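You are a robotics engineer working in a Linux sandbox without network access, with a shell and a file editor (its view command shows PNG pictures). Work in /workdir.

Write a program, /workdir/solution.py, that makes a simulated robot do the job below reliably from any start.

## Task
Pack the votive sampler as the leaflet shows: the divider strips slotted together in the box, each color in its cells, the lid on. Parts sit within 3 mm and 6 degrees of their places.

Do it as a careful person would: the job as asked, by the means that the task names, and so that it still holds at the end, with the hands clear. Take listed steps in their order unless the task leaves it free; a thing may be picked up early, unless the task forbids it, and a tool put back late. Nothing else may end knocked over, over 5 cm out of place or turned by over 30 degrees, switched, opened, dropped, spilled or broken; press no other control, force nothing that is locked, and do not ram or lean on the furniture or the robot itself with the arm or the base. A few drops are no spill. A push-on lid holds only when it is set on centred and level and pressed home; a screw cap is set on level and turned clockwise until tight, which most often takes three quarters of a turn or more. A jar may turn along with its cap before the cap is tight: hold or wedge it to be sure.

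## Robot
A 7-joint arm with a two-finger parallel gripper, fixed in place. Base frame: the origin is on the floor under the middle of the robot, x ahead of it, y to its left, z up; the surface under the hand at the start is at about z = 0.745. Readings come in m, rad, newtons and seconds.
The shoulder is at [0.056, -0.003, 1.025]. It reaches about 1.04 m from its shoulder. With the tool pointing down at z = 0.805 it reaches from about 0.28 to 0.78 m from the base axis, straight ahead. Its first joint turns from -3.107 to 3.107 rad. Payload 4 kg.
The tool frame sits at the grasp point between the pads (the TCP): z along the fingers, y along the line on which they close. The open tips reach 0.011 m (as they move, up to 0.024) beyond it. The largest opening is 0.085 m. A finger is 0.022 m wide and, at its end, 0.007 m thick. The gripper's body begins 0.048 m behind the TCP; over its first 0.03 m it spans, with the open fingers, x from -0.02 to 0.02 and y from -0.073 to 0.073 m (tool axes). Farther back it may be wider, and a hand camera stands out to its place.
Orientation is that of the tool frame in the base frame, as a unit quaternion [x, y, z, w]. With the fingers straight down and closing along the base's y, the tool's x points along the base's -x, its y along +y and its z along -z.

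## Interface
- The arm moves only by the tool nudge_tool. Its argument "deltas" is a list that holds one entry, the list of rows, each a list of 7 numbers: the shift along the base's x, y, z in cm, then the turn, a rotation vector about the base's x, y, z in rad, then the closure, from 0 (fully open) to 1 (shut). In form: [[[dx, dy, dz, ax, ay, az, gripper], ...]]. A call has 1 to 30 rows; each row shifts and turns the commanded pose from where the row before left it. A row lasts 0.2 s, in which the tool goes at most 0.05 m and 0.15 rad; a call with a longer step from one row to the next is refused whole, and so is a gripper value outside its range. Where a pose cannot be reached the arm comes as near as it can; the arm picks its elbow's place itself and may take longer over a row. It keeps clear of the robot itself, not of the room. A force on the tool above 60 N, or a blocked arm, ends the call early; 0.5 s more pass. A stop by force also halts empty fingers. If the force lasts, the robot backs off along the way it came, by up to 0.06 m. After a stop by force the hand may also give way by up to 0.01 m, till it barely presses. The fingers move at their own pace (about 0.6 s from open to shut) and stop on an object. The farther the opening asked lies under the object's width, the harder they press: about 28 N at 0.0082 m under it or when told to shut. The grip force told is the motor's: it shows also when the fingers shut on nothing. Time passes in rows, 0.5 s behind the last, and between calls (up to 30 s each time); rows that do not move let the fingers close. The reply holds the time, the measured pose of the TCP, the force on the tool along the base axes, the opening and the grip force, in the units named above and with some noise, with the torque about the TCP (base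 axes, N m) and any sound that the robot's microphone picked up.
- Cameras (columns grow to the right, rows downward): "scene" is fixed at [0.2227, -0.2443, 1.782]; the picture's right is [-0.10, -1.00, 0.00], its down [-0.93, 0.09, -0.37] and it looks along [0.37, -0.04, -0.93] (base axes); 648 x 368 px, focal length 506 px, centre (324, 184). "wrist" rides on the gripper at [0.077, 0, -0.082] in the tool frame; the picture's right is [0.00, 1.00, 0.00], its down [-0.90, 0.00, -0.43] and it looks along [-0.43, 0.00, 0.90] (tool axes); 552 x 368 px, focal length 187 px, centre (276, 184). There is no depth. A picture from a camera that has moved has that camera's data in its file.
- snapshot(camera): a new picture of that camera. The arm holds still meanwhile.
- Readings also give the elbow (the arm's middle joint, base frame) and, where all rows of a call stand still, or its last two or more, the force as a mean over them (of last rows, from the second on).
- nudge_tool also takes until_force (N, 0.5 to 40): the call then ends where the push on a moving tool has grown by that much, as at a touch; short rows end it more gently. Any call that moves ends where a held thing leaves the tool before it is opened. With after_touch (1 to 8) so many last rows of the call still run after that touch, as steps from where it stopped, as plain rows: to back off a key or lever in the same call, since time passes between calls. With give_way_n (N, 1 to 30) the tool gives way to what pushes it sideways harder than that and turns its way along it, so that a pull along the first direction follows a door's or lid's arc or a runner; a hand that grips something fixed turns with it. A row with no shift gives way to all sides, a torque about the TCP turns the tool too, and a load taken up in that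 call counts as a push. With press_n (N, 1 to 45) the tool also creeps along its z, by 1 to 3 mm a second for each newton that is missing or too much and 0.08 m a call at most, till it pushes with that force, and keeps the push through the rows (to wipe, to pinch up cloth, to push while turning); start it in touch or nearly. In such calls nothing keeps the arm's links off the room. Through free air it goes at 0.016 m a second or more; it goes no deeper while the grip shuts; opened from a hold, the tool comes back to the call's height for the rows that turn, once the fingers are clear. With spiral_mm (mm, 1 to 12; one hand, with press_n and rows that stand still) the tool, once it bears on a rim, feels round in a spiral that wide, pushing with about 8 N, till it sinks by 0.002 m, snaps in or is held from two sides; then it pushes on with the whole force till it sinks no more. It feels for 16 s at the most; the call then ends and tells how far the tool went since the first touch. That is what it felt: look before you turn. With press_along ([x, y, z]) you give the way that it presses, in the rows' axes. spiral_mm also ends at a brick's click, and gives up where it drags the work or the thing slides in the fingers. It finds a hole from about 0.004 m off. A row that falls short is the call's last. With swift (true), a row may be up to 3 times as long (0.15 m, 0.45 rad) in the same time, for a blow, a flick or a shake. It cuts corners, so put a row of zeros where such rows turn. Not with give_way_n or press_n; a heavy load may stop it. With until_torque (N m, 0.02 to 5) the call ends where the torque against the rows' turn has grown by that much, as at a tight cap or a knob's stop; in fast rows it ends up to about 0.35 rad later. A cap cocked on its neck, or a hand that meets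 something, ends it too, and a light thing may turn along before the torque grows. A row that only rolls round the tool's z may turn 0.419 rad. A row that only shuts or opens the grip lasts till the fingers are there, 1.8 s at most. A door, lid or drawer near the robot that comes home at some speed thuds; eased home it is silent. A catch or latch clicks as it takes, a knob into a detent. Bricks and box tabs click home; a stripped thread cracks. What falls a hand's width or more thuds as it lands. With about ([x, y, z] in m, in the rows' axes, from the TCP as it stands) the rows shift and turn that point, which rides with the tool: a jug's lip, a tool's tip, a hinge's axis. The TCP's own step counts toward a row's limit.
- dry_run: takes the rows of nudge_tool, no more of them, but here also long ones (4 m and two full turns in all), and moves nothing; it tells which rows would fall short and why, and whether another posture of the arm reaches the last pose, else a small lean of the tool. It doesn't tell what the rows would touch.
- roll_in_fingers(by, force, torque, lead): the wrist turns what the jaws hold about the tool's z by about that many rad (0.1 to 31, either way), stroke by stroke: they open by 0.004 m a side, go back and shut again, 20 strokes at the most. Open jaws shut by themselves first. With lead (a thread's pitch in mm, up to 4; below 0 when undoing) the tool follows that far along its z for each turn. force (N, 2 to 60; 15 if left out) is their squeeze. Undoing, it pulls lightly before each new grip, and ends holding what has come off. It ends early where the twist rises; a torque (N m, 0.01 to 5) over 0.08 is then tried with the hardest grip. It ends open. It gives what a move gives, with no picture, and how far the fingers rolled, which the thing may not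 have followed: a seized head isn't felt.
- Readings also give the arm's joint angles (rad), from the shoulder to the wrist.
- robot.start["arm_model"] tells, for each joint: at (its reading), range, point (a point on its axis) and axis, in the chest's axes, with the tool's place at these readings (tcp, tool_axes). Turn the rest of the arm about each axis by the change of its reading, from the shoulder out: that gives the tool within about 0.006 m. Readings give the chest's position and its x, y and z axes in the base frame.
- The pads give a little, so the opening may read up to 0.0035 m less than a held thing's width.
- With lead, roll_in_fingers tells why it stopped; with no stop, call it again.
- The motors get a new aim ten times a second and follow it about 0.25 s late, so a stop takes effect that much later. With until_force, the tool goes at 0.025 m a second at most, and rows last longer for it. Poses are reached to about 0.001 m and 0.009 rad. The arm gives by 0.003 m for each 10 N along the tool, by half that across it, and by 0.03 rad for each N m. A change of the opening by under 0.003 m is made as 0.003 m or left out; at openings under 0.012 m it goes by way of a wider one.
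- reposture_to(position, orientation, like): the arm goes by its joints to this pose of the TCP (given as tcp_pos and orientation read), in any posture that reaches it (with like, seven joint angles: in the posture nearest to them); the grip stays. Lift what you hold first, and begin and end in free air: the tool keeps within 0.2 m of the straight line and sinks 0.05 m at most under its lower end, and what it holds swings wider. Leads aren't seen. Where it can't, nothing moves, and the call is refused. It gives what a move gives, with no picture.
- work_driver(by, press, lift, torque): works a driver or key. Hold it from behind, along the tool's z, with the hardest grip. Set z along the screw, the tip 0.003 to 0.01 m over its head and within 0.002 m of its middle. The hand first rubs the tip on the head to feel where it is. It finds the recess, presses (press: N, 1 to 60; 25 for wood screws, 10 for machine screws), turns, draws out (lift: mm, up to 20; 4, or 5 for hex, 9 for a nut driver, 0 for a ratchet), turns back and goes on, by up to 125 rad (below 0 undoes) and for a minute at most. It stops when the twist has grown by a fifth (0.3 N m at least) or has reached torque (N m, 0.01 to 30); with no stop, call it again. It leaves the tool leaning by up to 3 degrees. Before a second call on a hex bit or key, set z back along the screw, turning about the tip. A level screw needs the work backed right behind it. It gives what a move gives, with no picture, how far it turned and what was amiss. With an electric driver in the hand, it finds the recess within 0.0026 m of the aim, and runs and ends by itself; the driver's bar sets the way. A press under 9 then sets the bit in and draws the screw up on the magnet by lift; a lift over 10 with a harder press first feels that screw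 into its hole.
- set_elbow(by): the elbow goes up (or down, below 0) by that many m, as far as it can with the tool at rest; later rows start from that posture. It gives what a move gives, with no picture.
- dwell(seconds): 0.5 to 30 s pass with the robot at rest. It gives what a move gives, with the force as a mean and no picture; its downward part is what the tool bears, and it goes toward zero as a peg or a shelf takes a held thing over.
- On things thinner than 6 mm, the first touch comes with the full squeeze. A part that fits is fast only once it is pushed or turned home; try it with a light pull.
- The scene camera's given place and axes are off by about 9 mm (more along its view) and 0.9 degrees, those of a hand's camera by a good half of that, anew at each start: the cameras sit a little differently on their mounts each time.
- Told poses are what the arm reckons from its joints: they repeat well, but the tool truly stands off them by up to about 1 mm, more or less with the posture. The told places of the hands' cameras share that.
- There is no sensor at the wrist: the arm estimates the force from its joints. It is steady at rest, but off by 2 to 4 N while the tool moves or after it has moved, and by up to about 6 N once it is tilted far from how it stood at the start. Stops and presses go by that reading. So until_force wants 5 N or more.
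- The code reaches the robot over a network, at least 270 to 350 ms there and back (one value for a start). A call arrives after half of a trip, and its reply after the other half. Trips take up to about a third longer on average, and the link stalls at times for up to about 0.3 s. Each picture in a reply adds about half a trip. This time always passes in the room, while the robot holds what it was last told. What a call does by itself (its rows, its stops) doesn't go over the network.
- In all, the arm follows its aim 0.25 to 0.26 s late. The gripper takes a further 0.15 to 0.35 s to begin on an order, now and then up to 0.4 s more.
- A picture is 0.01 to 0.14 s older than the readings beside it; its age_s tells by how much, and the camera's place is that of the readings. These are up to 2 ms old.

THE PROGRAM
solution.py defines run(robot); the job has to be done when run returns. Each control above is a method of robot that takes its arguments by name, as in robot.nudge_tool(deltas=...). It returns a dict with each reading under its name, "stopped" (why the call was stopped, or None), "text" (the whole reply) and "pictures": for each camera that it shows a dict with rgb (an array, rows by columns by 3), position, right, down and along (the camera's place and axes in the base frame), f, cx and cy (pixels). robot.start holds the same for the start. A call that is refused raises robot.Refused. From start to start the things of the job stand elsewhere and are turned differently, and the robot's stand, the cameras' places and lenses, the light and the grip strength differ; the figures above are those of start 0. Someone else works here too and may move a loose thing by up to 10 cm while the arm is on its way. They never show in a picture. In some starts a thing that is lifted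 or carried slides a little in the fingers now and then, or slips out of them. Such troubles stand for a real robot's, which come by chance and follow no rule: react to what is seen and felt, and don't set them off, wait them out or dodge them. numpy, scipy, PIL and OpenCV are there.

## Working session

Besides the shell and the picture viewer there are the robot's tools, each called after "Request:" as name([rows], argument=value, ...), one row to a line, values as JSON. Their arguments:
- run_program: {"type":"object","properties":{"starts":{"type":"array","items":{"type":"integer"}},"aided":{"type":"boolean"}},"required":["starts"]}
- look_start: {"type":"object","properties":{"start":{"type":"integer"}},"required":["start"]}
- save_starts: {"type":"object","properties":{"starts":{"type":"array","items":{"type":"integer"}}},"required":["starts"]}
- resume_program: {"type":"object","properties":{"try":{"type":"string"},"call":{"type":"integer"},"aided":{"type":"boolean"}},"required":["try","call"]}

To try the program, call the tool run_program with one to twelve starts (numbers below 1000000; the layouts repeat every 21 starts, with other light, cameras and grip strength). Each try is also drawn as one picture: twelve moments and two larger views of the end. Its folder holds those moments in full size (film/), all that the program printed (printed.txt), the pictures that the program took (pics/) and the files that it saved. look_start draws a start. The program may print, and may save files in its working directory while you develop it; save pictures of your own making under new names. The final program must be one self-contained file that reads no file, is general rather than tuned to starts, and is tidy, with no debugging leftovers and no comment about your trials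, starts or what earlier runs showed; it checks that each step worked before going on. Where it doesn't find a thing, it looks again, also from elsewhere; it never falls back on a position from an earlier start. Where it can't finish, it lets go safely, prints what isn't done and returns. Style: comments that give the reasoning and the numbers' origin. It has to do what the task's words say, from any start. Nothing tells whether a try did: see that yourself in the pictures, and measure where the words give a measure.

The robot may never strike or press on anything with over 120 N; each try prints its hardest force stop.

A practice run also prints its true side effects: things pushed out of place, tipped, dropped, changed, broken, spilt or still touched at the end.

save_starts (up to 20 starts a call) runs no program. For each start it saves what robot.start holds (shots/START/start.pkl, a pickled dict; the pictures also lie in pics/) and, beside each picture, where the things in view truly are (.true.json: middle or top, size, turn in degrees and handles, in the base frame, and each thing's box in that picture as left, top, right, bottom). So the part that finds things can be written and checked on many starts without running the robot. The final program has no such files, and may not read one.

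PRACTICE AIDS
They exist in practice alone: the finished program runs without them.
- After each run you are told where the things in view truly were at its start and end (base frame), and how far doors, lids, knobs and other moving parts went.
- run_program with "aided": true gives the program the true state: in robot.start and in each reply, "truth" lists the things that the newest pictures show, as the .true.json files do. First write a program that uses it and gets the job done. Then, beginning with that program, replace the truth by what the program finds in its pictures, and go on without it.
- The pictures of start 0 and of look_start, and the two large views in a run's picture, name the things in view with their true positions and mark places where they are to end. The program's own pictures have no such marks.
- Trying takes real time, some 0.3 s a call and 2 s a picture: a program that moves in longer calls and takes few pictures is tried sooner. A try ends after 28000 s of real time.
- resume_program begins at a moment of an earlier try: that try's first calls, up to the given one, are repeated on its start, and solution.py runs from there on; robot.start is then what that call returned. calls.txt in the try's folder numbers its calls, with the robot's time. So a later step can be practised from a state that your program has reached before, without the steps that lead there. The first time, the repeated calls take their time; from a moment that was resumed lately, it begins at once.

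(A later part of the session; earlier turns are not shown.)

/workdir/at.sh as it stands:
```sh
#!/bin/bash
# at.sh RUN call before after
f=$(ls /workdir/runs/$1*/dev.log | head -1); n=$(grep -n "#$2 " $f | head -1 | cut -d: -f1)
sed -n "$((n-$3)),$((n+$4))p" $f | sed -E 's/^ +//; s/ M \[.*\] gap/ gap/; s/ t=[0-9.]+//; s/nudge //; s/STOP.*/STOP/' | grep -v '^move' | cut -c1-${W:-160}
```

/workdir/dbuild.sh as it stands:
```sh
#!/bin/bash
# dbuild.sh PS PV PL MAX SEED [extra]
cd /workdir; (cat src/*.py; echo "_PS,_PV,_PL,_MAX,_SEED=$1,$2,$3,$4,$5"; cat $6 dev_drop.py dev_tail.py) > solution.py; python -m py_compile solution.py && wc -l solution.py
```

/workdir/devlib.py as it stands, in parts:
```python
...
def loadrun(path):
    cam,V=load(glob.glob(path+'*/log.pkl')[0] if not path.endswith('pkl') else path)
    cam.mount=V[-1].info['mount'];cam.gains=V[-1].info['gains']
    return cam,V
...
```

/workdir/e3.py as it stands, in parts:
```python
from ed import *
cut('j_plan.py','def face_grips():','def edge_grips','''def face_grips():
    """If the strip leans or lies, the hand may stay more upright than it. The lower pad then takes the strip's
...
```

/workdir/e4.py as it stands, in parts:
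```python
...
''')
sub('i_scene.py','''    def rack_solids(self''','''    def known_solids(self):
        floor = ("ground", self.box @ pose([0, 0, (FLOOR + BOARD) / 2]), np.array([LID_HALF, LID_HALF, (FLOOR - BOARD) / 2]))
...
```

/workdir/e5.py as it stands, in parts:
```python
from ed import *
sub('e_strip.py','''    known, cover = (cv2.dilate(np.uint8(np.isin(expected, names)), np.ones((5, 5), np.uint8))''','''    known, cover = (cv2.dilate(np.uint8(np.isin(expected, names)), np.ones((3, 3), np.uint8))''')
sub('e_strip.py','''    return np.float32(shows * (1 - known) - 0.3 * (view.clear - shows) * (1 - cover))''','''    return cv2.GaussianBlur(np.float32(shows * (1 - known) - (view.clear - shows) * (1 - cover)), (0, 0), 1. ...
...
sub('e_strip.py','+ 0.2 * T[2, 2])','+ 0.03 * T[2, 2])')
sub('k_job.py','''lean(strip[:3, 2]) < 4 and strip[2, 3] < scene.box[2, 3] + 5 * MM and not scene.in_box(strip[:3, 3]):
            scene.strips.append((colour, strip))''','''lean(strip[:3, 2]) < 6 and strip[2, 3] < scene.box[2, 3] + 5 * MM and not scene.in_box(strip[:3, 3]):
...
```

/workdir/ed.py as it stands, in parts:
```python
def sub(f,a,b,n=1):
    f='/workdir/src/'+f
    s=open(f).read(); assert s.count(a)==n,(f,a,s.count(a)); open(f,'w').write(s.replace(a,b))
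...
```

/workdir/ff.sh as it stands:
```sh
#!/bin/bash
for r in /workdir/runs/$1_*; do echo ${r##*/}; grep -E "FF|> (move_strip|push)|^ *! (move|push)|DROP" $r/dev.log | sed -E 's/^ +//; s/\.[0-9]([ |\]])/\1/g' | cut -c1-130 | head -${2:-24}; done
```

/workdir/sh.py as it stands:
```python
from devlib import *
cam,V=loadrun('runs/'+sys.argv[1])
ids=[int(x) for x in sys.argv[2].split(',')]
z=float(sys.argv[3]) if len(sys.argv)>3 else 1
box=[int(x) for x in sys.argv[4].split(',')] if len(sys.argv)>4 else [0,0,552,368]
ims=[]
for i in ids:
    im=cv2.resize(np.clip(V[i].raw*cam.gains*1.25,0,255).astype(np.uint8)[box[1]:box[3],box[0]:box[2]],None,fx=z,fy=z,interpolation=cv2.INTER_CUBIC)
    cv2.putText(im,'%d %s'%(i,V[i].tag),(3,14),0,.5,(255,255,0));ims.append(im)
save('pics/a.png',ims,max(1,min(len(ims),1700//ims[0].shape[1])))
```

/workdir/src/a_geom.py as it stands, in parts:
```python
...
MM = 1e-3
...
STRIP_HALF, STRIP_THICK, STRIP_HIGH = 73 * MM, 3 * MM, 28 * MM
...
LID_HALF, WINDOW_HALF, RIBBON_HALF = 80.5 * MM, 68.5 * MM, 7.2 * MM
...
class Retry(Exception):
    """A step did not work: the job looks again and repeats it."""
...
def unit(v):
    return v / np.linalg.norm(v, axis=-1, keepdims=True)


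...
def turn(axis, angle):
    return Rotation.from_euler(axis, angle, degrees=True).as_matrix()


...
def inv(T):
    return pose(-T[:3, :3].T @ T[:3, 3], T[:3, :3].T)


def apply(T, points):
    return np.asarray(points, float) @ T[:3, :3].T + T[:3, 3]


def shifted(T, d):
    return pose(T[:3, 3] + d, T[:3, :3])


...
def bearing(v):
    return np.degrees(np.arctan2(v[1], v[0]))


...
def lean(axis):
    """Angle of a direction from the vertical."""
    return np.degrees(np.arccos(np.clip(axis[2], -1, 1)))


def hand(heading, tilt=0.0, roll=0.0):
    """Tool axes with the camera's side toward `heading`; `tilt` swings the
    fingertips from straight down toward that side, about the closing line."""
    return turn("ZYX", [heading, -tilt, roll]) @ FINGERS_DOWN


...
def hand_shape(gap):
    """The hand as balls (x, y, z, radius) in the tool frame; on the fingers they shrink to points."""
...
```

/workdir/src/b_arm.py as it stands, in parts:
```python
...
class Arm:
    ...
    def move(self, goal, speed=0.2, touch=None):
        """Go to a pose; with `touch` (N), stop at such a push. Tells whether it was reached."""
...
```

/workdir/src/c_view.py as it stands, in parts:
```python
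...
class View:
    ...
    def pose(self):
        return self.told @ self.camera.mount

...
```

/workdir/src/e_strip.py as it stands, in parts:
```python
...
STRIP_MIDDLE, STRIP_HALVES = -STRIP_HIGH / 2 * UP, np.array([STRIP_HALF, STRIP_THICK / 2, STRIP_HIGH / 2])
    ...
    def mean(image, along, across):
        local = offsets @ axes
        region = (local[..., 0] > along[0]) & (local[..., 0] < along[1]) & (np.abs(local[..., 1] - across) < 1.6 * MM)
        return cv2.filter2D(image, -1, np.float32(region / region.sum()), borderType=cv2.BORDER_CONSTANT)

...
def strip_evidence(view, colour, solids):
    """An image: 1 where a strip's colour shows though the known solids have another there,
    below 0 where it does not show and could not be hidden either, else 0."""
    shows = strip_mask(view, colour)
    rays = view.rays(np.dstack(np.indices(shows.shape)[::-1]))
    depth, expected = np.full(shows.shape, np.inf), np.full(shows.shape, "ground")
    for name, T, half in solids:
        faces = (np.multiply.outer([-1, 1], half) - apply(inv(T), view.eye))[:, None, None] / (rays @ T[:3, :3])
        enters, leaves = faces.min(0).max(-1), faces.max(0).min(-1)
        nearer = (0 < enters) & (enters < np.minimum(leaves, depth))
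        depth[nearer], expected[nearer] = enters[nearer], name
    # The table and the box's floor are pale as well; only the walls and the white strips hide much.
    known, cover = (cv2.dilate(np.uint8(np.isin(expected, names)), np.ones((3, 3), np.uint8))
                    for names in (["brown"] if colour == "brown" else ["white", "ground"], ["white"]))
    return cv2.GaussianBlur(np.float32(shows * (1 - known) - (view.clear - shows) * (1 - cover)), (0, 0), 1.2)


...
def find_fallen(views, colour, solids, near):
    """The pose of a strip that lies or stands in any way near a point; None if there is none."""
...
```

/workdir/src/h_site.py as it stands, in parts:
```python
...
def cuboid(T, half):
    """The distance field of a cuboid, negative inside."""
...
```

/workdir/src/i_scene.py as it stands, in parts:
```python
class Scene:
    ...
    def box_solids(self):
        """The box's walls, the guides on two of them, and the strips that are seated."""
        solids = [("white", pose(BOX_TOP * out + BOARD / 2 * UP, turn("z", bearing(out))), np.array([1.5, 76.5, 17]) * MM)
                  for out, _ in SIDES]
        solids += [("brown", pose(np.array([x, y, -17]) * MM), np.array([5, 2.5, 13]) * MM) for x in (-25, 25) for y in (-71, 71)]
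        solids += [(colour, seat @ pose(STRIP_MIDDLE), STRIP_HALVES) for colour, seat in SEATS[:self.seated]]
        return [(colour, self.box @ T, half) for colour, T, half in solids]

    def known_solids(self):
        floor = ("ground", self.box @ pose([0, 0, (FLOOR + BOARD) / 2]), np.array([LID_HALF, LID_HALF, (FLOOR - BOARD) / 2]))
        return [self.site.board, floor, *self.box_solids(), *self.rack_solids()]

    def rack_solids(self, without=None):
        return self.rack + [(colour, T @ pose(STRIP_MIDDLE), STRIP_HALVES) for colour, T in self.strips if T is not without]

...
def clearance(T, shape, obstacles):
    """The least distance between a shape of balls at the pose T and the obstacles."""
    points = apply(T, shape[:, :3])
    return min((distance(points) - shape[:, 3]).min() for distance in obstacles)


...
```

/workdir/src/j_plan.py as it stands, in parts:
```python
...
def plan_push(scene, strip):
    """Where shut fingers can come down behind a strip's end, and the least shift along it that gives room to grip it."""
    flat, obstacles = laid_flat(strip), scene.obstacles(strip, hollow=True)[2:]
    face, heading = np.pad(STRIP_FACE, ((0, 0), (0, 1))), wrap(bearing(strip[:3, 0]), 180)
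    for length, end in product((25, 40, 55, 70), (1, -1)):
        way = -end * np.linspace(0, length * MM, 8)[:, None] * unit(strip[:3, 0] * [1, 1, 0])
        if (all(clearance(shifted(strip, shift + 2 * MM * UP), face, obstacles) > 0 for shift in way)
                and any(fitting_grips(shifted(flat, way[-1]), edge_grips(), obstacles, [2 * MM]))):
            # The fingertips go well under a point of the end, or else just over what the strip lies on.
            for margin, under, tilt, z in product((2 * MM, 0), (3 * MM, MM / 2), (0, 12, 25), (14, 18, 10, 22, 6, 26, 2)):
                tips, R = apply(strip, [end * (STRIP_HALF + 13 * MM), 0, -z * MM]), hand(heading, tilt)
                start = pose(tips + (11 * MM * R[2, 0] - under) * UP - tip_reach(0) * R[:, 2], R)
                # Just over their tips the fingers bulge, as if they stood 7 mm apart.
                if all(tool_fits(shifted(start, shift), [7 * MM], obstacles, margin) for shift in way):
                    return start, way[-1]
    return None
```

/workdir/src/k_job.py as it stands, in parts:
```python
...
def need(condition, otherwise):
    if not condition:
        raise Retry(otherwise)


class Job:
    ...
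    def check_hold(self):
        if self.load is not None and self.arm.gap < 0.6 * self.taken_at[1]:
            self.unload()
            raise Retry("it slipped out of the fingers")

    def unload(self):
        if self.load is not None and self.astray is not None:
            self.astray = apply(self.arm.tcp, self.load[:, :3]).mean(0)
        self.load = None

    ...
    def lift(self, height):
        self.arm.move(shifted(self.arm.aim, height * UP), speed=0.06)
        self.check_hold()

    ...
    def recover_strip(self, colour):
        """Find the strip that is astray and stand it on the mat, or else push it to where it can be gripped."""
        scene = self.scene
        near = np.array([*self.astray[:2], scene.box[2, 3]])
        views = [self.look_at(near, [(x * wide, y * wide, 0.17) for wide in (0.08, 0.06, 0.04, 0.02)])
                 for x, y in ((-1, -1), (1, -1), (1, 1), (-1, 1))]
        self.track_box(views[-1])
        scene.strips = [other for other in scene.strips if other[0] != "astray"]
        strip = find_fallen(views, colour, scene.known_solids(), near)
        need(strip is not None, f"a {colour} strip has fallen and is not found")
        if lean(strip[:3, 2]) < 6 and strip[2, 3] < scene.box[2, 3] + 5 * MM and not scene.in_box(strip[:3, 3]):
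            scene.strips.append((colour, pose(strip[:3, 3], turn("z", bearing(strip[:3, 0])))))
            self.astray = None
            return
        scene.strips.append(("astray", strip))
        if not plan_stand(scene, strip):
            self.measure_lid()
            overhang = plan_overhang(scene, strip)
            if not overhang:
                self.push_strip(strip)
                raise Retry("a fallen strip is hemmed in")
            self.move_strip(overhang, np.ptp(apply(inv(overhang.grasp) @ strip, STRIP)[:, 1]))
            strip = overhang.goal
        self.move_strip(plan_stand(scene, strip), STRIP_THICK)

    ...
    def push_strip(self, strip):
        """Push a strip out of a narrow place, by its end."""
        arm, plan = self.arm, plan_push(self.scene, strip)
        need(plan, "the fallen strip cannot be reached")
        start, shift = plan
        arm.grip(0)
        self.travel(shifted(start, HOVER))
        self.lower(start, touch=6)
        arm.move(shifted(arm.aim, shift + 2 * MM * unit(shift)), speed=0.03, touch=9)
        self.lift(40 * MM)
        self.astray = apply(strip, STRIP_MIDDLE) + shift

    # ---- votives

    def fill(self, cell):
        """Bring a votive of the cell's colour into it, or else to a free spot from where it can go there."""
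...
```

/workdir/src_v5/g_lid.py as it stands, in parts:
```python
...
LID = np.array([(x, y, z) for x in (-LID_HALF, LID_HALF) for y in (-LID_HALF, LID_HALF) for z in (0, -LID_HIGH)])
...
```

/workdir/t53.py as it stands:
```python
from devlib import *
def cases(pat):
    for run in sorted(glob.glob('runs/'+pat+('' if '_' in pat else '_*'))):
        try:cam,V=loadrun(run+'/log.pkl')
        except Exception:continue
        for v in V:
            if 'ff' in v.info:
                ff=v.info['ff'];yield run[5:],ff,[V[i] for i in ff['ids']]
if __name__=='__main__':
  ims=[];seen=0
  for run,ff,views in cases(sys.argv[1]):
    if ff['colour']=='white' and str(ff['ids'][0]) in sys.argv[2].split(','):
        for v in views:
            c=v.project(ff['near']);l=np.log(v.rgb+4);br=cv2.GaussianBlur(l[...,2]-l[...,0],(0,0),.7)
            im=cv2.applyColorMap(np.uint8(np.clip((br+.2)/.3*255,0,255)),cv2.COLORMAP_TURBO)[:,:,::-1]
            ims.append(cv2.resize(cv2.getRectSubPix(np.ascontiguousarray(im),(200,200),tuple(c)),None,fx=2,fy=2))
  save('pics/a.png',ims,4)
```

```bash
cd /workdir && ./ff.sh 033 60 | cut -c1-118
```

```text
033_start1002
DROP
FF v19 brown at [35, -136, -23] yaw -0 lean 95 | off [-1, 1, 1] yaw 0 tilt 90
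> push_strip  T[664.0 -259.4 763.4|-0.1 0.2 95.0]
FF v35 brown at [14, -136, -25] yaw -0 lean 94 | off [-1, 0, 0] yaw 0 tilt 90
> move_strip  graspH[575.7 -245.2 789.3|-0.2 -5.2 0.0] gap 38 toH[628.1 -394.2 838.2|-130.6 -0.0 0.0] 0.02813
> move_strip  graspH[621.1 -406.6 837.4|49.4 0.0 -50.0] gap 66 toH[668.8 120.4 789.4|-45.0 0.0 0.0] 0.003
FF v41 brown at [-3, 272, -21] yaw -45 lean 3 | off [0, 0, -1] yaw -45 tilt 0
DROP
FF v53 brown at [36, -127, -23] yaw 0 lean 62 | off [-1, 1, 3] yaw 0 tilt 60
> push_strip  T[665.0 -225.5 771.2|0.0 0.2 -61.8]
FF v69 brown at [10, -129, -24] yaw 1 lean 66 | off [0, 1, 1] yaw 0 tilt 63
> move_strip  graspH[568.8 -240.2 779.3|0.5 0.1 -0.0] gap 38 toH[537.3 -500.6 838.2|49.4 0.0 -0.0] 0.02675
! move_strip Retry('the grip did not close on it')
FF v85 brown at [11, -128, -19] yaw 0 lean 0 | off [0, 0, 0] yaw 1 tilt 0
DROP
FF v97 white at [31, -106, -26] yaw -0 lean 61 | off [-1, 1, 0] yaw 0 tilt 61
> push_strip  T[660.0 -228.6 768.7|-0.1 -0.0 60.8]
FF v113 white at [17, -96, -27] yaw 0 lean 71 | off [-1, 0, 1] yaw 0 tilt 71
> push_strip  T[646.2 -220.5 765.3|0.3 0.3 71.5]
FF v129 white at [10, -96, -31] yaw 0 lean 89 | off [0, 0, 1] yaw 0 tilt 90
> push_strip  T[638.6 -220.5 756.6|0.0 0.1 88.6]
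FF v145 white at [3, -95, -31] yaw 0 lean 86 | off [-1, 1, 1] yaw 0 tilt 90
> push_strip  T[631.2 -220.0 757.2|0.3 0.2 86.0]
FF v161 white at [-25, -96, -32] yaw 1 lean 85 | off [-1, 1, 1] yaw 1 tilt 90
> move_strip  graspH[533.9 -206.9 776.7|0.6 -0.2 0.0] gap 38 toH[628.6 -394.2 837.8|-130.5 0.0 0.0] 0.02815
> move_strip  graspH[621.6 -406.6 837.0|49.5 0.0 -50.0] gap 66 toH[668.2 119.8 789.4|-45.0 0.0 0.0] 0.003
FF v167 white at [-3, 273, -20] yaw -45 lean 1 | off [0, 0, 0] yaw -45 tilt 0
033_start1013
DROP
FF v15 brown at [36, -136, -23] yaw -0 lean 94 | off [1, 0, 1] yaw 0 tilt 90
> push_strip  T[617.1 -259.9 763.7|-0.1 -0.0 93.7]
FF v31 brown at [13, -135, -25] yaw 0 lean 92 | off [1, -1, 0] yaw 0 tilt 90
> move_strip  graspH[526.0 -245.8 789.3|0.1 -5.0 0.0] gap 38 toH[557.8 -354.6 841.8|-132.0 -0.0 0.0] 0.02809
> move_strip  graspH[550.5 -366.9 841.0|48.0 0.0 -50.0] gap 66 toH[650.6 90.2 789.1|-45.0 0.0 0.0] 0.003
FF v37 brown at [27, 245, -21] yaw -45 lean 3 | off [1, 0, -2] yaw -45 tilt 0
DROP
FF v49 brown at [35, -130, -25] yaw -0 lean 61 | off [0, -1, 0] yaw 0 tilt 63
> push_strip  T[616.4 -228.4 768.8|-0.1 0.2 -61.5]
FF v65 brown at [11, -130, -25] yaw 1 lean 61 | off [0, 0, 0] yaw 0 tilt 63
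> move_strip  graspH[521.4 -241.6 777.5|0.5 -0.1 -0.0] gap 38 toH[464.1 -458.7 841.7|48.0 -0.0 -0.0] 0.026
! move_strip Retry('it slipped out of the fingers')
FF v81 brown at [-69, -298, 45] yaw 48 lean 5 | off [1, -1, 0] yaw 48 tilt 5
> move_strip  graspH[509.0 -409.4 853.8|-131.9 -5.3 -0.7] gap 15 toH[611.2 129.4 789.1|-45.0 0.0 0.0] 0.003
FF v85 brown at [30, 240, -21] yaw -45 lean 3 | off [1, 0, -2] yaw -45 tilt 0
DROP
FF v97 white at [31, -107, -25] yaw -0 lean 60 | off [0, 0, -1] yaw 0 tilt 59
> push_strip  T[612.3 -230.1 769.4|-0.2 0.0 59.7]
FF v113 white at [47, -103, -26] yaw 0 lean 66 | off [1, 0, 0] yaw 0 tilt 65
> move_strip  graspH[698.0 -214.3 777.4|0.1 0.0 0.0] gap 38 toH[463.9 -459.0 841.8|-132.1 0.0 0.0] 0.02675
! move_strip Retry('it slipped out of the fingers')
FF v129 white at [-35, -374, -49] yaw 60 lean 64 | off [33, -78, -94] yaw 48 tilt 5
> push_strip  T[554.1 -493.6 744.5|59.8 -19.6 62.3]
! push_strip Retry('the fallen strip cannot be reached')
FF v145 white at [-34, -375, -49] yaw 60 lean 71 | off [33, -79, -94] yaw 48 tilt 5
> push_strip  T[556.1 -493.9 742.7|59.9 -19.5 70.1]
! push_strip Retry('the fallen strip cannot be reached')
FF v161 white at [-35, -374, -49] yaw 60 lean 71 | off [33, -78, -94] yaw 48 tilt 5
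> push_strip  T[555.6 -493.3 742.7|59.8 -19.4 70.2]
! push_strip Retry('the fallen strip cannot be reached')
```

```bash
cd /workdir && cat > t61.py <<'E'
from devlib import *
for run in sys.argv[1:]:
  cam,V=loadrun('runs/'+run+'/log.pkl');last={}
  for i,v in enumerate(V):
    for t in v.truth or []:
        if 'votive' not in t['name'] or 'sampler' in t['name']:continue
        c=np.array(t['centre']);L=last.setdefault(t['name'],[])
        if all(np.linalg.norm(c-p)>.002 for p in L):
            if i>12:print(run,'v',i,'call',v.info['call'],t['name'],c,t['tilt'])
            L.append(c)
E
python t61.py 033_start1013 033_start1002
```

```text
033_start1013 v 45 call 239 pink votive [ 0.67  -0.009  0.783] 51
033_start1002 v 48 call 242 green votive [0.568 0.145 0.779] 0
033_start1002 v 49 call 260 pink votive [0.635 0.082 0.779] 0
033_start1002 v 49 call 260 purple votive [ 0.671 -0.003  0.782] 58
033_start1002 v 167 call 784 purple votive [ 0.673 -0.004  0.782] 62
```

```bash
cd /workdir && W=130 ./at.sh 033_start1013 239 48 0 | grep -v "^<\|^>" | cut -c1-100 | tail -32; grep -n "" runs/033_start1013/dev.log | grep -B0 "look v4[2-5]"
```

```text
#214 2  H[564.3 -62.8 845.9|-104.8 4.8 0.1] F [-2.5  0.4 -0.5] gap 84.8 0.1 J [18, 43, 38, 90, -24, 
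#215 set_e   H[564.1 -62.6 846.7|-104.8 4.8 0.1] F [-2.2 -2.3 -2.1] gap 84.8 0.1 J [10, 40, 23, 90, 
#216 18  H[553.9 126.2 842.6|14.3 25.2 -0.3] F [-1.1 -0.7  1.3] gap 84.8 0.0 J [10, 30, -6, 118, 24,
#217 1  H[554.2 126.3 842.7|14.2 25.3 -0.1] F [-1.3 -0.8  1.4] gap 84.8 0.1 J [10, 30, -6, 118, 24, 
#218 1  H[554.3 126.0 843.1|14.0 25.1 0.4] F [-1.9  1.1 -0.3] gap 84.8 0.0 J [9, 30, -7, 117, 23, 8,
#219 look v44 look_at
#220 2  H[554.2 125.9 842.9|14.0 25.1 0.4] F [-2.1  1.3 -0.3] gap 18.4 0.0 J [9, 30, -7, 117, 23, 8,
#221 11  H[608.8 135.8 826.6|-44.8 3.0 -0.0] F [-1.9 -1.5  0.1] gap 18.4 0.1 J [17, 46, 3, 80, 1, 53
#222 1  H[608.0 134.9 816.6|-44.7 2.9 0.1] F [-1.1 -1.4  2. ] gap 18.4 0.1 J [17, 46, 3, 81, 0, 52, 
#223 4 10 H[607.9 134.7 782.3|-44.7 2.9 0.1] F [-2.  -1.6  0.7] gap 18.4 0.0 J [17, 49, 3, 82, 0, 47
#224 2  H[607.8 134.7 782.3|-44.7 2.9 0.1] F [-2.2 -1.6  0.6] gap 2.8 33.4 J [17, 49, 3, 82, 0, 47, 
#225 2  H[608.3 135.0 802.4|-44.7 2.9 0.1] F [-1.   0.1 -0.4] gap 2.8 34.1 J [17, 48, 3, 81, 0, 50, 
#226 1  H[607.9 134.9 831.8|-44.7 2.9 0.1] F [-1.8 -0.7  2.1] gap 2.8 33.4 J [17, 45, 3, 80, 0, 53, 
#227 30  H[619.8 -151.2 829.6|-10.7 2.9 -11.3] F [-0.6 -1.3 -0.2] gap 2.8 34.3 J [-10, 47, -1, 78, 1
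#228 10  H[615.1 -247.0 828.3|0.6 2.9 -14.8] F [-2.7 -2.4 -0.1] gap 2.8 33.9 J [-19, 47, -2, 78, 20,
#229 3 8 H[615.6 -246.8 797.7|0.6 2.8 -15.0] F [-0.3 -3.2  1.2] gap 2.8 33.7 J [-18, 50, -2, 79, 21,
#230 2  H[615.9 -246.0 798.2|0.6 2.8 -15.0] F [-1.2 -0.8  1.1] gap 12.0 0.0 J [-18, 50, -2, 79, 21, 
#231 2  H[614.9 -247.2 798.7|0.6 2.8 -15.0] F [-1.7 -2.5  0.9] gap 2.8 33.6 J [-18, 50, -2, 79, 21, 
DROP
! take_strip Retry('dev')
! place_strip Retry('dev')
#232 2  H[615.6 -246.3 797.9|0.6 2.8 -15.0] F [-0.5  0.1  1.1] gap 13.2 0.2 J [-18, 50, -2, 79, 21, 
#233 4  H[615.5 -247.3 838.3|0.6 2.9 -15.0] F [-1.3 -0.9  0.4] gap 12.8 0.1 J [-19, 47, -2, 78, 20, 
#234 2  H[615.2 -246.6 907.0|0.6 2.8 -15.0] F [-0.3 -0.8 -0.3] gap 12.8 0.1 J [-19, 42, -3, 73, 18, 
#235 2  H[615.5 -247.0 907.1|0.6 2.8 -15.0] F [-0.5 -1.   0.2] gap 0.0 31.3 J [-19, 42, -3, 73, 18, 
#236 5  H[519.8 -110.1 977.1|0.1 25.0 -0.4] F [-1.  -1.4  0.6] gap 0.0 31.3 J [-34, 13, -19, 112, -4
#237 1  H[521.4 -110.3 976.9|0.1 24.8 -0.2] F [-1.3 -2.9  1.3] gap 0.0 31.4 J [-34, 14, -19, 112, -4
#238 1  H[520.3 -111.0 976.7|-0.2 25.2 0.2] F [-1.3 -1.7  2.7] gap 0.0 31.3 J [-35, 13, -20, 112, -6
#239 look v45 overview
397:  #204 look v42 place_strip
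--
417:    #213 look v43 look_at
--
431:    #219 look v44 look_at
--
470:  #239 look v45 overview
```

```bash
cd /workdir && for n in $(grep -n "> push_strip" runs/033_start1002/dev.log | tail -4 | cut -d: -f1); do sed -n "$n,$((n+22))p" runs/033_start1002/dev.log | sed -E 's/^ +//; s/ J \[.*\]//; s/ M \[.*\] gap/ gap/' | grep -A5 "> lower" | tail -4 | cut -c1-110; echo; done
```

```text
#500 nudge 4 6 t=930.7 H[741.5 -226.3 790.0|0.1 11.9 -0.0] F [1.5 1.2 1.6] gap 0.0 25.7 
< lower = -0.0003258
move H[684.1 -226.8 790.3|-0.0 12.0 -0.0]
#501 nudge 10 9 t=933.8 H[684.0 -226.8 790.5|0.0 11.9 0.0] F [ 1.1  1.7 -1. ] gap 0.0 26.3 

#568 nudge 4 6 t=1047.9 H[731.6 -207.4 780.8|0.1 0.2 0.1] F [ 0.2  1.3 -0.7] gap 0.0 26.7 
< lower = -0.000388
move H[690.0 -207.1 781.1|0.3 0.0 0.0]
#569 nudge 8 9 t=1050.4 H[689.7 -207.4 781.0|0.1 0.5 0.1] F [ 2.1  0.9 -0.4] gap 0.0 26.5 

#629 nudge 4 6 t=1160.0 H[724.2 -207.0 777.9|0.0 0.2 -0.2] F [0.7 1.3 3.6] gap 0.0 23.7 
< lower = 0.001063
move H[682.5 -206.6 777.0|0.0 0.0 -0.0]
#630 nudge 8 9 t=1161.5 H[718.0 -206.5 777.8|-0.0 0.0 -0.1] F [-0.3  1.5  1.8] gap 0.0 24.1 STOP stopped in ro

#692 nudge 4 6 t=1272.1 H[717.1 -205.4 777.9|0.3 0.1 -0.1] F [0.7 0.1 4. ] gap 0.0 24.6 
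< lower = 0.001208
move H[690.2 -205.7 776.9|0.3 0.0 -0.0]
#693 nudge 5 9 t=1274.0 H[691.3 -204.8 778.1|0.5 0.1 -0.0] F [5.7 2.1 3.3] gap 0.0 23.0 
```

```bash
cd /workdir && python - <<'E'
from ed import *
sub('j_plan.py','(3 * MM, MM / 2), (0, 12, 25)','(2 * MM, MM / 2), (0, 12, 25)')
sub('k_job.py','''        arm.move(shifted(arm.aim, shift + 2 * MM * unit(shift)), speed=0.03, touch=9)
        self.lift(40 * MM)
        self.astray = apply(strip, STRIP_MIDDLE) + shift
''','''        self.astray = apply(strip, STRIP_MIDDLE) + shift
        # The board is loose too, and slides at about 12 N.
        need(arm.move(shifted(arm.aim, shift + 2 * MM * unit(shift)), speed=0.03, touch=9), "the fallen strip is stuck")
        self.lift(40 * MM)
''')
sub('k_job.py','''                self.push_strip(strip)
                raise Retry("a fallen strip is hemmed in")
''','''                return self.push_strip(strip)
''')
sub('k_job.py','''        if self.load is not None and self.arm.gap < 0.6 * self.taken_at[1]:
            self.unload()
''','''        if self.load is not None and self.arm.gap < 0.6 * self.taken_at[1]:
            # A leaning strip that was taken by its edges may stand up between the pads.
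            self.taken_at = (self.taken_at[0], self.arm.gap)
            need(abs(self.arm.gap - STRIP_THICK) > MM, "it turned in the fingers")
            self.unload()
''')
sub('i_scene.py','''        return [self.site.board, floor, *self.box_solids(), *self.rack_solids()]
''','''        lid = [] if self.lid is None else [("ground", self.lid @ pose(LID.mean(0)), LID.max(0) - LID.mean(0))]
        return [self.site.board, floor, *lid, *self.box_solids(), *self.rack_solids()]
''')
sub('e_strip.py',"# The table and the box's floor are pale as well;","# The table, the box's floor and the lid's window are pale as well;")
E
cat > t62.py <<'E'
from t53 import *
for run,ff,views in cases('033_start1013'):
    if ff['ids'][0]!=129:continue
    t=[t for v in views for t in v.truth if 'lid' in t['name']][0]
    lid=pose([*t['centre'][:2],.814],turn('z',t['yaw']))
    o=find_fallen(views,'white',ff['solids']+[("ground",lid@pose(LID.mean(0)),LID.max(0)-LID.mean(0))],ff['near'])
    print(ff['near'],None if o is None else (apply(o,STRIP_MIDDLE),lean(o[:3,2]),bearing(o[:3,0])))
E
python t62.py; python sh.py 033_start1013 129,130,131,132 1.3 130,40,420,300
```

```text
[ 0.5113 -0.4067  0.7873] (array([ 0.5122, -0.4076,  0.8319]), np.float64(5.0920165679181615), np.float64(47.759881864919976))
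```

View /workdir/pics/a.png

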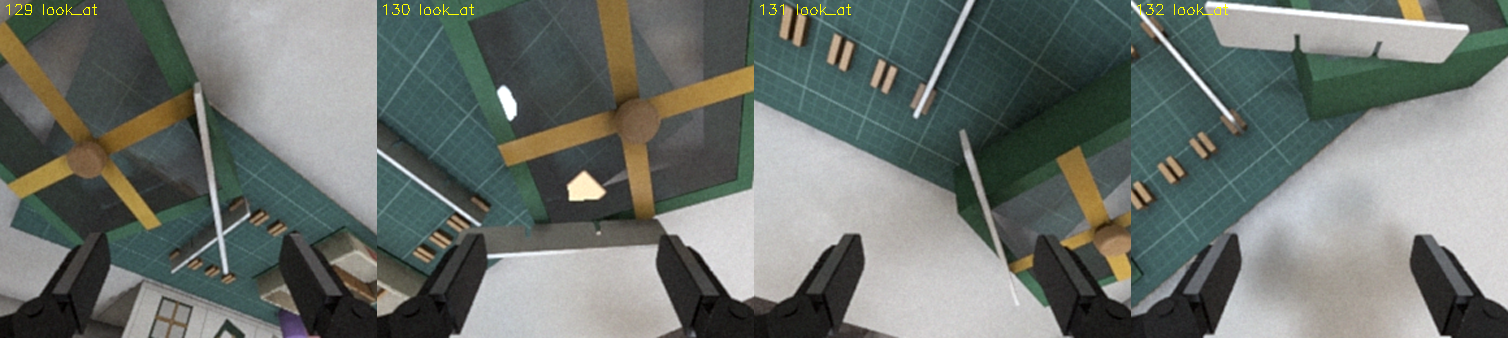

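```bash
cd /workdir && rm -rf src_v6 && cp -r src src_v6 && ./dbuild.sh 0.4 0.25 0.7 2 5 && sed -i 's/^DROP = .*/DROP = __import__("collections").defaultdict(float,{0.003: _PS, 0.042: _PV, 0.047: _PV, 0.022: _PL})/' dev_drop.py && ./dbuild.sh 0.4 0.25 0.7 2 5
```

```text
1980 solution.py
1980 solution.py
```

Request:
run_program(starts=[114,1005,1009,1016], aided=true)

```text
start 114: the program ran to its end; ended at 1336 s after 675 calls; force stops 0; side effects: none; picture: runs/034_start114/film.png
truly, at the start (base frame, m): brown divider strip middle [0.615, -0.228, 0.768], turned 0.0 degrees; white divider strip middle [0.615, -0.261, 0.768], turned 0.0 degrees; brown divider strip middle [0.615, -0.294, 0.768], turned 0.0 degrees; white divider strip middle [0.615, -0.327, 0.768], turned 0.0 degrees; pink votive middle [0.5, 0.076, 0.779], turned 23.0 degrees; pink votive middle [0.736, -0.031, 0.779], turned -39.0 degrees; pink votive middle [0.629, 0.268, 0.779], turned -45.0 degrees; green votive middle [0.434, 0.186, 0.765], turned -87.0 degrees; green votive middle [0.702, -0.164, 0.779], turned -102.0 degrees; green votive middle [0.81, 0.18, 0.765], turned 90.0 degrees; purple votive middle [0.411, -0.104, 0.77], turned -145.0 degrees; purple votive middle [0.713, 0.109, 0.779], turned 80.0 degrees; purple votive middle [0.623, 0.104, 0.779], turned 3.0 degrees; window lid middle [0.582, -0.503, 0.794], turned -5.0 degrees; sampler box middle [0.58, -0.11, 0.771], turned -90.0 degrees; sampler packing board middle [0.625, -0.11, 0.754], turned -90.0 degrees
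truly, at the end (base frame, m): white divider strip middle [0.553, -0.451, 0.816], turned -153.0 degrees; pink votive middle [0.736, -0.031, 0.779], turned -39.0 degrees; pink votive middle [0.629, 0.268, 0.779], turned -45.0 degrees; green votive middle [0.702, -0.164, 0.779], turned -102.0 degrees; green votive middle [0.81, 0.18, 0.765], turned 90.0 degrees; purple votive middle [0.411, -0.104, 0.77], turned -145.0 degrees; purple votive middle [0.713, 0.109, 0.779], turned 80.0 degrees; purple votive middle [0.623, 0.104, 0.779], turned 3.0 degrees; window lid middle [0.596, -0.507, 0.794], turned -2.0 degrees; sampler box middle [0.58, -0.111, 0.771], turned -90.0 degrees; sampler packing board middle [0.625, -0.11, 0.754], turned -90.0 degrees; votive sampler leaflet middle [0.882, -0.094, 0.878], turned -90.0 degrees; gift tag carton middle [0.935, -0.615, 0.775], turned -94.0 degrees
drop 0.003 at 94
place_strip 96 it slipped out of the fingers
drop 0.003 at 199
place_strip 201 it slipped out of the fingers
drop 0.003 at 241
place_strip 243 it slipped out of the fingers
recover_strip 333 the grip did not close on it
recover_strip 386 the grip did not close on it
recover_strip 460 the grip did not close on it
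recover_strip 528 the grip did not close on it
recover_strip 603 the grip did not close on it
recover_strip 672 the grip did not close on it
Not done, as the grip did not close on it: 1 strips, 9 votives and the lid are not in their places.

start 1005: the program ran to its end; ended at 972 s after 542 calls; force stops 0; side effects: none; picture: runs/034_start1005/film.png
truly, at the start (base frame, m): brown divider strip middle [0.665, -0.178, 0.768], turned 0.0 degrees; white divider strip middle [0.665, -0.211, 0.768], turned 0.0 degrees; brown divider strip middle [0.665, -0.244, 0.768], turned 0.0 degrees; white divider strip middle [0.665, -0.277, 0.768], turned 0.0 degrees; pink votive middle [0.697, 0.202, 0.779], turned 69.0 degrees; pink votive middle [0.759, 0.055, 0.779], turned 57.0 degrees; pink votive middle [0.662, 0.314, 0.779], turned 123.0 degrees; green votive middle [0.447, 0.036, 0.77], turned -102.0 degrees; green votive middle [0.789, -0.147, 0.779], turned 132.0 degrees; green votive middle [0.814, 0.207, 0.779], turned 103.0 degrees; purple votive middle [0.559, 0.276, 0.779], turned -43.0 degrees; purple votive middle [0.778, -0.06, 0.779], turned 16.0 degrees; purple votive middle [0.672, 0.086, 0.779], turned -179.0 degrees; window lid middle [0.686, -0.459, 0.794], turned -142.0 degrees; sampler box middle [0.63, -0.06, 0.771], turned -90.0 degrees; sampler packing board middle [0.675, -0.06, 0.754], turned -90.0 degrees
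truly, at the end (base frame, m): brown divider strip middle [0.654, -0.061, 0.772], turned 90.0 degrees; white divider strip middle [0.629, -0.036, 0.772], turned -1.0 degrees; brown divider strip middle [0.604, -0.061, 0.772], turned 90.0 degrees; white divider strip middle [0.629, -0.086, 0.772], turned 0.0 degrees; pink votive middle [0.631, -0.061, 0.783], turned -23.0 degrees; pink votive middle [0.68, -0.012, 0.783], turned 0.0 degrees; pink votive middle [0.58, -0.112, 0.783], turned 158.0 degrees; green votive middle [0.58, -0.011, 0.783], turned -146.0 degrees; green votive middle [0.63, -0.112, 0.783], turned 93.0 degrees; green votive middle [0.68, -0.062, 0.783], turned 37.0 degrees; purple votive middle [0.579, -0.062, 0.783], turned -117.0 degrees; purple votive middle [0.68, -0.111, 0.783], turned -32.0 degrees; purple votive middle [0.63, -0.012, 0.783], turned 103.0 degrees; window lid middle [0.629, -0.061, 0.798], turned -90.0 degrees; sampler box middle [0.629, -0.061, 0.771], turned -90.0 degrees; sampler packing board middle [0.675, -0.06, 0.754], turned -90.0 degrees
drop 0.042 at 134
fill 136 it slipped out of the fingers
drop 0.042 at 165
fill 167 it slipped out of the fingers
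drop 0.022 at 523
close_box 525 it slipped out of the fingers
The sampler is packed.

start 1009: the program ran to its end; ended at 867 s after 482 calls; force stops 0; side effects: none; picture: runs/034_start1009/film.png
truly, at the start (base frame, m): brown divider strip middle [0.615, -0.228, 0.768], turned 0.0 degrees; white divider strip middle [0.615, -0.261, 0.768], turned 0.0 degrees; brown divider strip middle [0.615, -0.294, 0.768], turned 0.0 degrees; white divider strip middle [0.615, -0.327, 0.768], turned 0.0 degrees; pink votive middle [0.428, 0.227, 0.765], turned -95.0 degrees; pink votive middle [0.723, -0.044, 0.779], turned -109.0 degrees; pink votive middle [0.552, 0.22, 0.779], turned -25.0 degrees; green votive middle [0.438, -0.053, 0.77], turned -100.0 degrees; green votive middle [0.706, -0.133, 0.779], turned -8.0 degrees; green votive middle [0.709, 0.195, 0.779], turned 6.0 degrees; purple votive middle [0.461, 0.07, 0.77], turned -76.0 degrees; purple votive middle [0.573, 0.016, 0.779], turned -104.0 degrees; purple votive middle [0.69, 0.1, 0.779], turned -90.0 degrees; window lid middle [0.61, -0.499, 0.794], turned 127.0 degrees; sampler box middle [0.58, -0.11, 0.771], turned -90.0 degrees; sampler packing board middle [0.625, -0.11, 0.754], turned -90.0 degrees
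truly, at the end (base frame, m): brown divider strip middle [0.605, -0.112, 0.772], turned 90.0 degrees; white divider strip middle [0.58, -0.086, 0.772], turned 0.0 degrees; brown divider strip middle [0.555, -0.112, 0.772], turned 90.0 degrees; white divider strip middle [0.58, -0.137, 0.772], turned 0.0 degrees; pink votive middle [0.531, -0.161, 0.783], turned -18.0 degrees; pink votive middle [0.631, -0.061, 0.783], turned -144.0 degrees; pink votive middle [0.581, -0.112, 0.783], turned -92.0 degrees; green votive middle [0.531, -0.061, 0.783], turned -131.0 degrees; green votive middle [0.58, -0.161, 0.783], turned -40.0 degrees; green votive middle [0.631, -0.111, 0.783], turned -55.0 degrees; purple votive middle [0.53, -0.112, 0.783], turned -129.0 degrees; purple votive middle [0.581, -0.061, 0.783], turned -144.0 degrees; purple votive middle [0.631, -0.162, 0.783], turned -144.0 degrees; window lid middle [0.581, -0.111, 0.798], turned -180.0 degrees; sampler box middle [0.58, -0.111, 0.771], turned -90.0 degrees; sampler packing board middle [0.625, -0.11, 0.754], turned -90.0 degrees
drop 0.022 at 427
close_box 429 it slipped out of the fingers
The sampler is packed.

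start 1016: the program ran to its end; ended at 995 s after 546 calls; force stops 0; side effects: none; picture: runs/034_start1016/film.png
truly, at the start (base frame, m): brown divider strip middle [0.615, -0.028, 0.768], turned 0.0 degrees; white divider strip middle [0.615, -0.061, 0.768], turned 0.0 degrees; brown divider strip middle [0.615, -0.094, 0.768], turned 0.0 degrees; white divider strip middle [0.615, -0.127, 0.768], turned 0.0 degrees; pink votive middle [0.547, 0.28, 0.779], turned -62.0 degrees; pink votive middle [0.726, 0.035, 0.779], turned 92.0 degrees; pink votive middle [0.392, 0.402, 0.77], turned -142.0 degrees; green votive middle [0.537, 0.44, 0.779], turned 60.0 degrees; green votive middle [0.641, 0.24, 0.779], turned 169.0 degrees; green votive middle [0.659, 0.467, 0.779], turned -14.0 degrees; purple votive middle [0.586, 0.367, 0.779], turned 106.0 degrees; purple votive middle [0.718, 0.132, 0.779], turned -170.0 degrees; purple votive middle [0.69, 0.3, 0.779], turned -90.0 degrees; window lid middle [0.613, -0.336, 0.794], turned 126.0 degrees
truly, at the end (base frame, m): brown divider strip middle [0.606, 0.089, 0.772], turned 90.0 degrees; white divider strip middle [0.581, 0.114, 0.772], turned 0.0 degrees; brown divider strip middle [0.556, 0.089, 0.772], turned 89.0 degrees; white divider strip middle [0.58, 0.064, 0.772], turned -1.0 degrees; pink votive middle [0.581, 0.089, 0.783], turned -54.0 degrees; pink votive middle [0.632, 0.139, 0.783], turned 114.0 degrees; pink votive middle [0.531, 0.039, 0.783], turned -153.0 degrees; green votive middle [0.582, 0.041, 0.783], turned 62.0 degrees; green votive middle [0.532, 0.14, 0.783], turned -174.0 degrees; green votive middle [0.631, 0.09, 0.783], turned -7.0 degrees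; purple votive middle [0.532, 0.091, 0.783], turned 110.0 degrees; purple votive middle [0.583, 0.139, 0.783], turned -143.0 degrees; purple votive middle [0.631, 0.04, 0.783], turned -72.0 degrees; window lid middle [0.581, 0.09, 0.798], turned -91.0 degrees; sampler box middle [0.581, 0.089, 0.771], turned -90.0 degrees; sampler packing board middle [0.625, 0.09, 0.754], turned -90.0 degrees
fill 124 the votive was moved
drop 0.042 at 234
fill 236 the votive met something on its way down
drop 0.022 at 445
close_box 447 it slipped out of the fingers
drop 0.022 at 481
close_box 483 it slipped out of the fingers
The sampler is packed.
```

```bash
cd /workdir && ./ff.sh 034 40 | cut -c1-125 | sed -n '/start114/,$p'; n=$(grep -n "> move_strip" runs/034_start114/dev.log | sed -n 3p | cut -d: -f1); sed -n "$n,$((n+60))p" runs/034_start114/dev.log | sed -E 's/^ +//; s/ J \[.*\]//; s/ M \[.*\] gap/ gap/;s/nudge//' | grep -v "^move" | cut -c1-110 | head -36
```

```text
034_start114
DROP
FF v21 white at [12, 25, 4] yaw 1 lean 9 | off [0, 1, 0] yaw 1 tilt 9
> move_strip  graspH[591.0 -85.3 816.3|0.9 -5.8 -0.4] gap 15 toH[550.4 162.6 791.7|90.0 -15.0 0.0] 0.003
FF v25 white at [-28, 272, -19] yaw 90 lean 0 | off [0, 0, 0] yaw -90 tilt 0
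DROP
FF v37 white at [-27, 232, -19] yaw 76 lean 0 | off [1, 0, 0] yaw 76 tilt 0
DROP
FF v46 white at [-42, 21, 13] yaw 7 lean 1 | off [-4, -1, 0] yaw 7 tilt 1
> move_strip  graspH[538.8 -88.8 822.5|6.9 -1.0 -0.1] gap 15 toH[550.5 159.6 789.1|90.0 0.0 0.0] 0.003
FF v50 white at [-14, 274, -31] yaw -90 lean 91 | off [0, 1, 1] yaw -90 tilt 90
> move_strip  graspH[567.0 163.8 777.4|90.1 -0.1 0.0] gap 38 toH[527.8 -432.2 838.0|-132.7 -0.0 0.0] 0.02804
> move_strip  graspH[567.8 -393.0 837.2|47.3 0.0 -50.0] gap 66 toH[609.6 -234.1 789.1|90.0 0.0 0.0] 0.003
! move_strip Retry('the grip did not close on it')
FF v60 white at [-38, -334, 29] yaw 26 lean 91 | off [0, 0, 0] yaw 26 tilt 90
> move_strip  graspH[478.4 -475.8 837.7|26.4 0.1 -0.0] gap 38 toH[480.2 -483.8 837.9|47.3 0.0 0.0] 0.02806
> move_strip  graspH[567.8 -393.1 837.2|47.3 0.0 -50.0] gap 66 toH[610.0 -234.6 789.1|90.0 0.0 0.0] 0.003
! move_strip Retry('the grip did not close on it')
FF v76 white at [-37, -334, 29] yaw 29 lean 91 | off [0, 0, 1] yaw 29 tilt 90
> move_strip  graspH[481.2 -478.3 838.1|28.8 -0.1 -0.0] gap 38 toH[483.4 -485.3 837.9|47.3 0.0 -0.0] 0.02806
> move_strip  graspH[570.8 -394.5 837.1|47.3 0.0 -50.0] gap 66 toH[610.1 -234.5 789.1|90.0 0.0 0.0] 0.003
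! move_strip Retry('the grip did not close on it')
FF v92 white at [-32, -340, 29] yaw 30 lean 91 | off [0, 1, 0] yaw 30 tilt 90
> move_strip  graspH[487.0 -485.4 838.0|30.0 0.0 -0.0] gap 44 toH[485.9 -487.6 838.5|47.3 0.0 -0.0] 0.02806
> move_strip  graspH[573.3 -396.9 837.7|47.3 0.0 -50.0] gap 66 toH[610.1 -234.6 789.1|90.0 0.0 0.0] 0.003
! move_strip Retry('the grip did not close on it')
FF v108 white at [-30, -337, 29] yaw 30 lean 91 | off [0, 0, 0] yaw 30 tilt 90
> move_strip  graspH[488.3 -482.3 837.7|29.7 0.2 -0.0] gap 38 toH[488.9 -489.0 838.3|47.4 0.0 -0.0] 0.02806
> move_strip  graspH[576.2 -398.1 837.5|47.4 0.0 -50.0] gap 66 toH[636.2 -380.5 789.1|0.0 0.0 0.0] 0.003
! move_strip Retry('the grip did not close on it')
FF v124 white at [-28, -339, 29] yaw 29 lean 91 | off [0, 0, 1] yaw 28 tilt 90
> move_strip  graspH[489.8 -483.3 837.9|28.5 0.1 -0.0] gap 33 toH[491.9 -490.3 838.1|47.5 0.0 0.0] 0.02806
> move_strip  graspH[579.0 -399.2 837.3|47.5 0.0 -50.0] gap 66 toH[636.0 -380.9 789.1|-0.0 0.0 0.0] 0.003
! move_strip Retry('the grip did not close on it')
> move_strip  graspH[567.0 163.8 777.4|90.1 -0.1 0.0] gap 38 toH[527.8 -432.2 838.0|-132.7 -0.0 0.0] 0.02804
#315  2  t=618.5 H[553.7 -444.5 915.6|-107.2 5.1 -0.4] F [ 1.7 -0.1 -1.4] gap 38.4 0.1 
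#316  15  t=623.7 H[529.3 -110.5 832.7|0.3 10.1 -0.4] F [ 0.   1.2 -1.2] gap 38.4 0.0 
#317  13  t=627.3 H[566.9 163.6 832.6|90.0 -0.4 0.1] F [ 2.5  0.4 -0.8] gap 38.4 0.1 
#318  1  t=628.4 H[567.3 164.1 813.2|90.2 -0.1 -0.1] F [0.5 0.5 0. ] gap 38.4 0.1 
#319  1  t=629.6 H[567.2 163.6 812.2|90.2 -0.0 -0.2] F [ 0.3 -0.2  0.6] gap 38.4 0.1 
> take  H[567.0 163.8 777.4|90.1 -0.1 0.0] 0.02804 [[0.5553 0.2347 0.7554] [0.5611 0.2347 0.7554] [0.5668 0.23
#320  4 10 t=632.0 H[566.7 163.9 776.5|90.2 -0.0 -0.2] F [ 0.1 -0.3  0.2] gap 38.4 0.8 
#321  2  t=633.7 H[567.3 164.2 777.5|90.2 -0.0 -0.2] F [ 0.3 -1.1  1.6] gap 28.1 29.4 
#322  3  t=635.3 H[567.1 163.9 806.1|90.2 -0.0 -0.2] F [-0.3 -0.7  0.3] gap 28.1 29.7 
#323  3  t=639.8 H[567.0 164.2 865.6|90.2 -0.0 -0.2] F [ 0.7 -1.1 -1.7] gap 28.1 30.5 
#324  28  t=646.2 H[527.5 -432.6 874.9|-132.8 -0.0 -0.1] F [ 2.2 -0.4  0.4] gap 28.1 29.9 
#325  1  t=647.4 H[527.4 -432.3 873.1|-132.7 0.5 -0.1] F [1.  0.5 0. ] gap 28.1 29.7 
> lower  H[527.3 -432.3 826.2|-132.7 0.1 -0.2] touch=7
#326  5 7 t=650.3 H[527.6 -432.3 838.4|-132.7 0.5 -0.1] F [ 0.1 -0.8  2.5] gap 28.1 29.9 STOP stopped in row 5
< lower = 0.01224
#327  2  t=652.1 H[527.5 -432.1 837.5|-132.7 0.5 -0.1] F [ 0.1 -0.2  0.4] gap 38.0 0.0 
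#328  4  t=653.8 H[526.4 -432.1 878.0|-132.7 0.4 -0.0] F [ 0.3 -0.1  0.2] gap 38.0 0.0 
> move_strip  graspH[567.8 -393.0 837.2|47.3 0.0 -50.0] gap 66 toH[609.6 -234.1 789.1|90.0 0.0 0.0] 0.003
#329  2  t=655.8 H[526.6 -432.0 877.7|-132.7 0.5 -0.1] F [0.4 0.  0.4] gap 66.0 0.1 
#330  26  t=662.0 H[547.3 -374.9 860.0|47.4 -0.3 -25.4] F [-0.2  1.3 -2.8] gap 66.0 0.1 
#331  4  t=663.9 H[547.9 -374.7 860.0|47.2 -0.0 -50.0] F [ 1.5  2.6 -5.9] gap 66.0 0.1 
> take  H[567.8 -393.0 837.2|47.3 0.0 -50.0] 0.003 [[ 0.5003 -0.5036 0.8159] [ 0.4971 -0.5006 0.8195] [ 0.4939
#332  4 10 t=666.2 H[568.0 -392.5 837.1|47.1 0.0 -50.0] F [ 0.2  4.  -6.9] gap 66.0 0.1 
#333  2  t=668.5 H[567.9 -392.4 837.6|47.1 0.0 -50.0] F [ 0.2  4.  -6.9] gap 0.0 21.8 
! take Retry('the grip did not close on it')
! move_strip Retry('the grip did not close on it')
! recover_strip Retry('the grip did not close on it')
> let_go 
#334  2  t=670.1 H[567.9 -392.4 837.6|47.1 0.0 -50.0] F [ 0.2  4.  -6.9] gap 9.9 0.1 
#335  4  t=671.7 H[567.2 -393.1 877.6|47.1 0.0 -50.0] F [ 0.3  3.3 -5.9] gap 9.9 0.0 
> survey  thorough=False
#336  1  t=672.8 H[567.6 -393.5 907.2|47.1 0.0 -50.0] F [ 1.7  3.  -6.8] gap 9.9 0.1 
#337  2  t=674.5 H[567.9 -393.4 907.6|47.1 0.0 -50.0] F [ 1.2  2.9 -6.4] gap 0.0 23.9 
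#338  16  t=678.9 H[520.3 -110.1 978.0|0.1 24.8 0.1] F [-0.2  0.2 -3. ] gap 0.0 23.9 
#339  1  t=679.9 H[520.2 -110.1 977.9|0.1 24.8 0.1] F [-0.4  0.4 -2.9] gap 0.0 23.9 
```

```bash
cd /workdir && python sh.py 034_start114 60,61,62,63 1.3 110,30,440,300; cat > t63.py <<'E'
from t52 import *
cam,V=loadrun('runs/034_start114/log.pkl');last=None
for i,v in enumerate(V):
    for t in v.truth or []:
        if 'window lid' in t['name'] and (last is None or np.linalg.norm(np.array(t['centre'])-last)>.0009):
            last=np.array(t['centre']);print(i,v.info['call'],last,t['yaw'])
lid=pose([.582,-.503,.814],turn('z',-5));ob=[cuboid(lid@pose([0,0,-.03]),[LID_HALF,LID_HALF,.03])]
G=pose([.5678,-.393,.8372],hand(47.3,0,-50))
for g in np.arange(66,0,-8):print(g,round(1e3*clearance(G,hand_shape(g*MM),ob),1),end='; ')
print(apply(inv(lid),[[.5278,-.4322,.8155],apply(G,[0,0,.02])]))
E
python t63.py
```

```text
0 4 [ 0.582 -0.503  0.794] -5.0
66 395 [ 0.586 -0.504  0.794] -4.0
82 468 [ 0.59  -0.505  0.794] -3.0
98 535 [ 0.593 -0.506  0.794] -3.0
114 609 [ 0.596 -0.507  0.794] -2.0
66 24.3; 58 21.8; 50 19.4; 42 17.2; 34 15.2; 26 13.3; 18 11.5; 10 10.6; 2 10.7; [[-0.0602  0.0658  0.0015]
 [-0.0116  0.099   0.0103]]
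```

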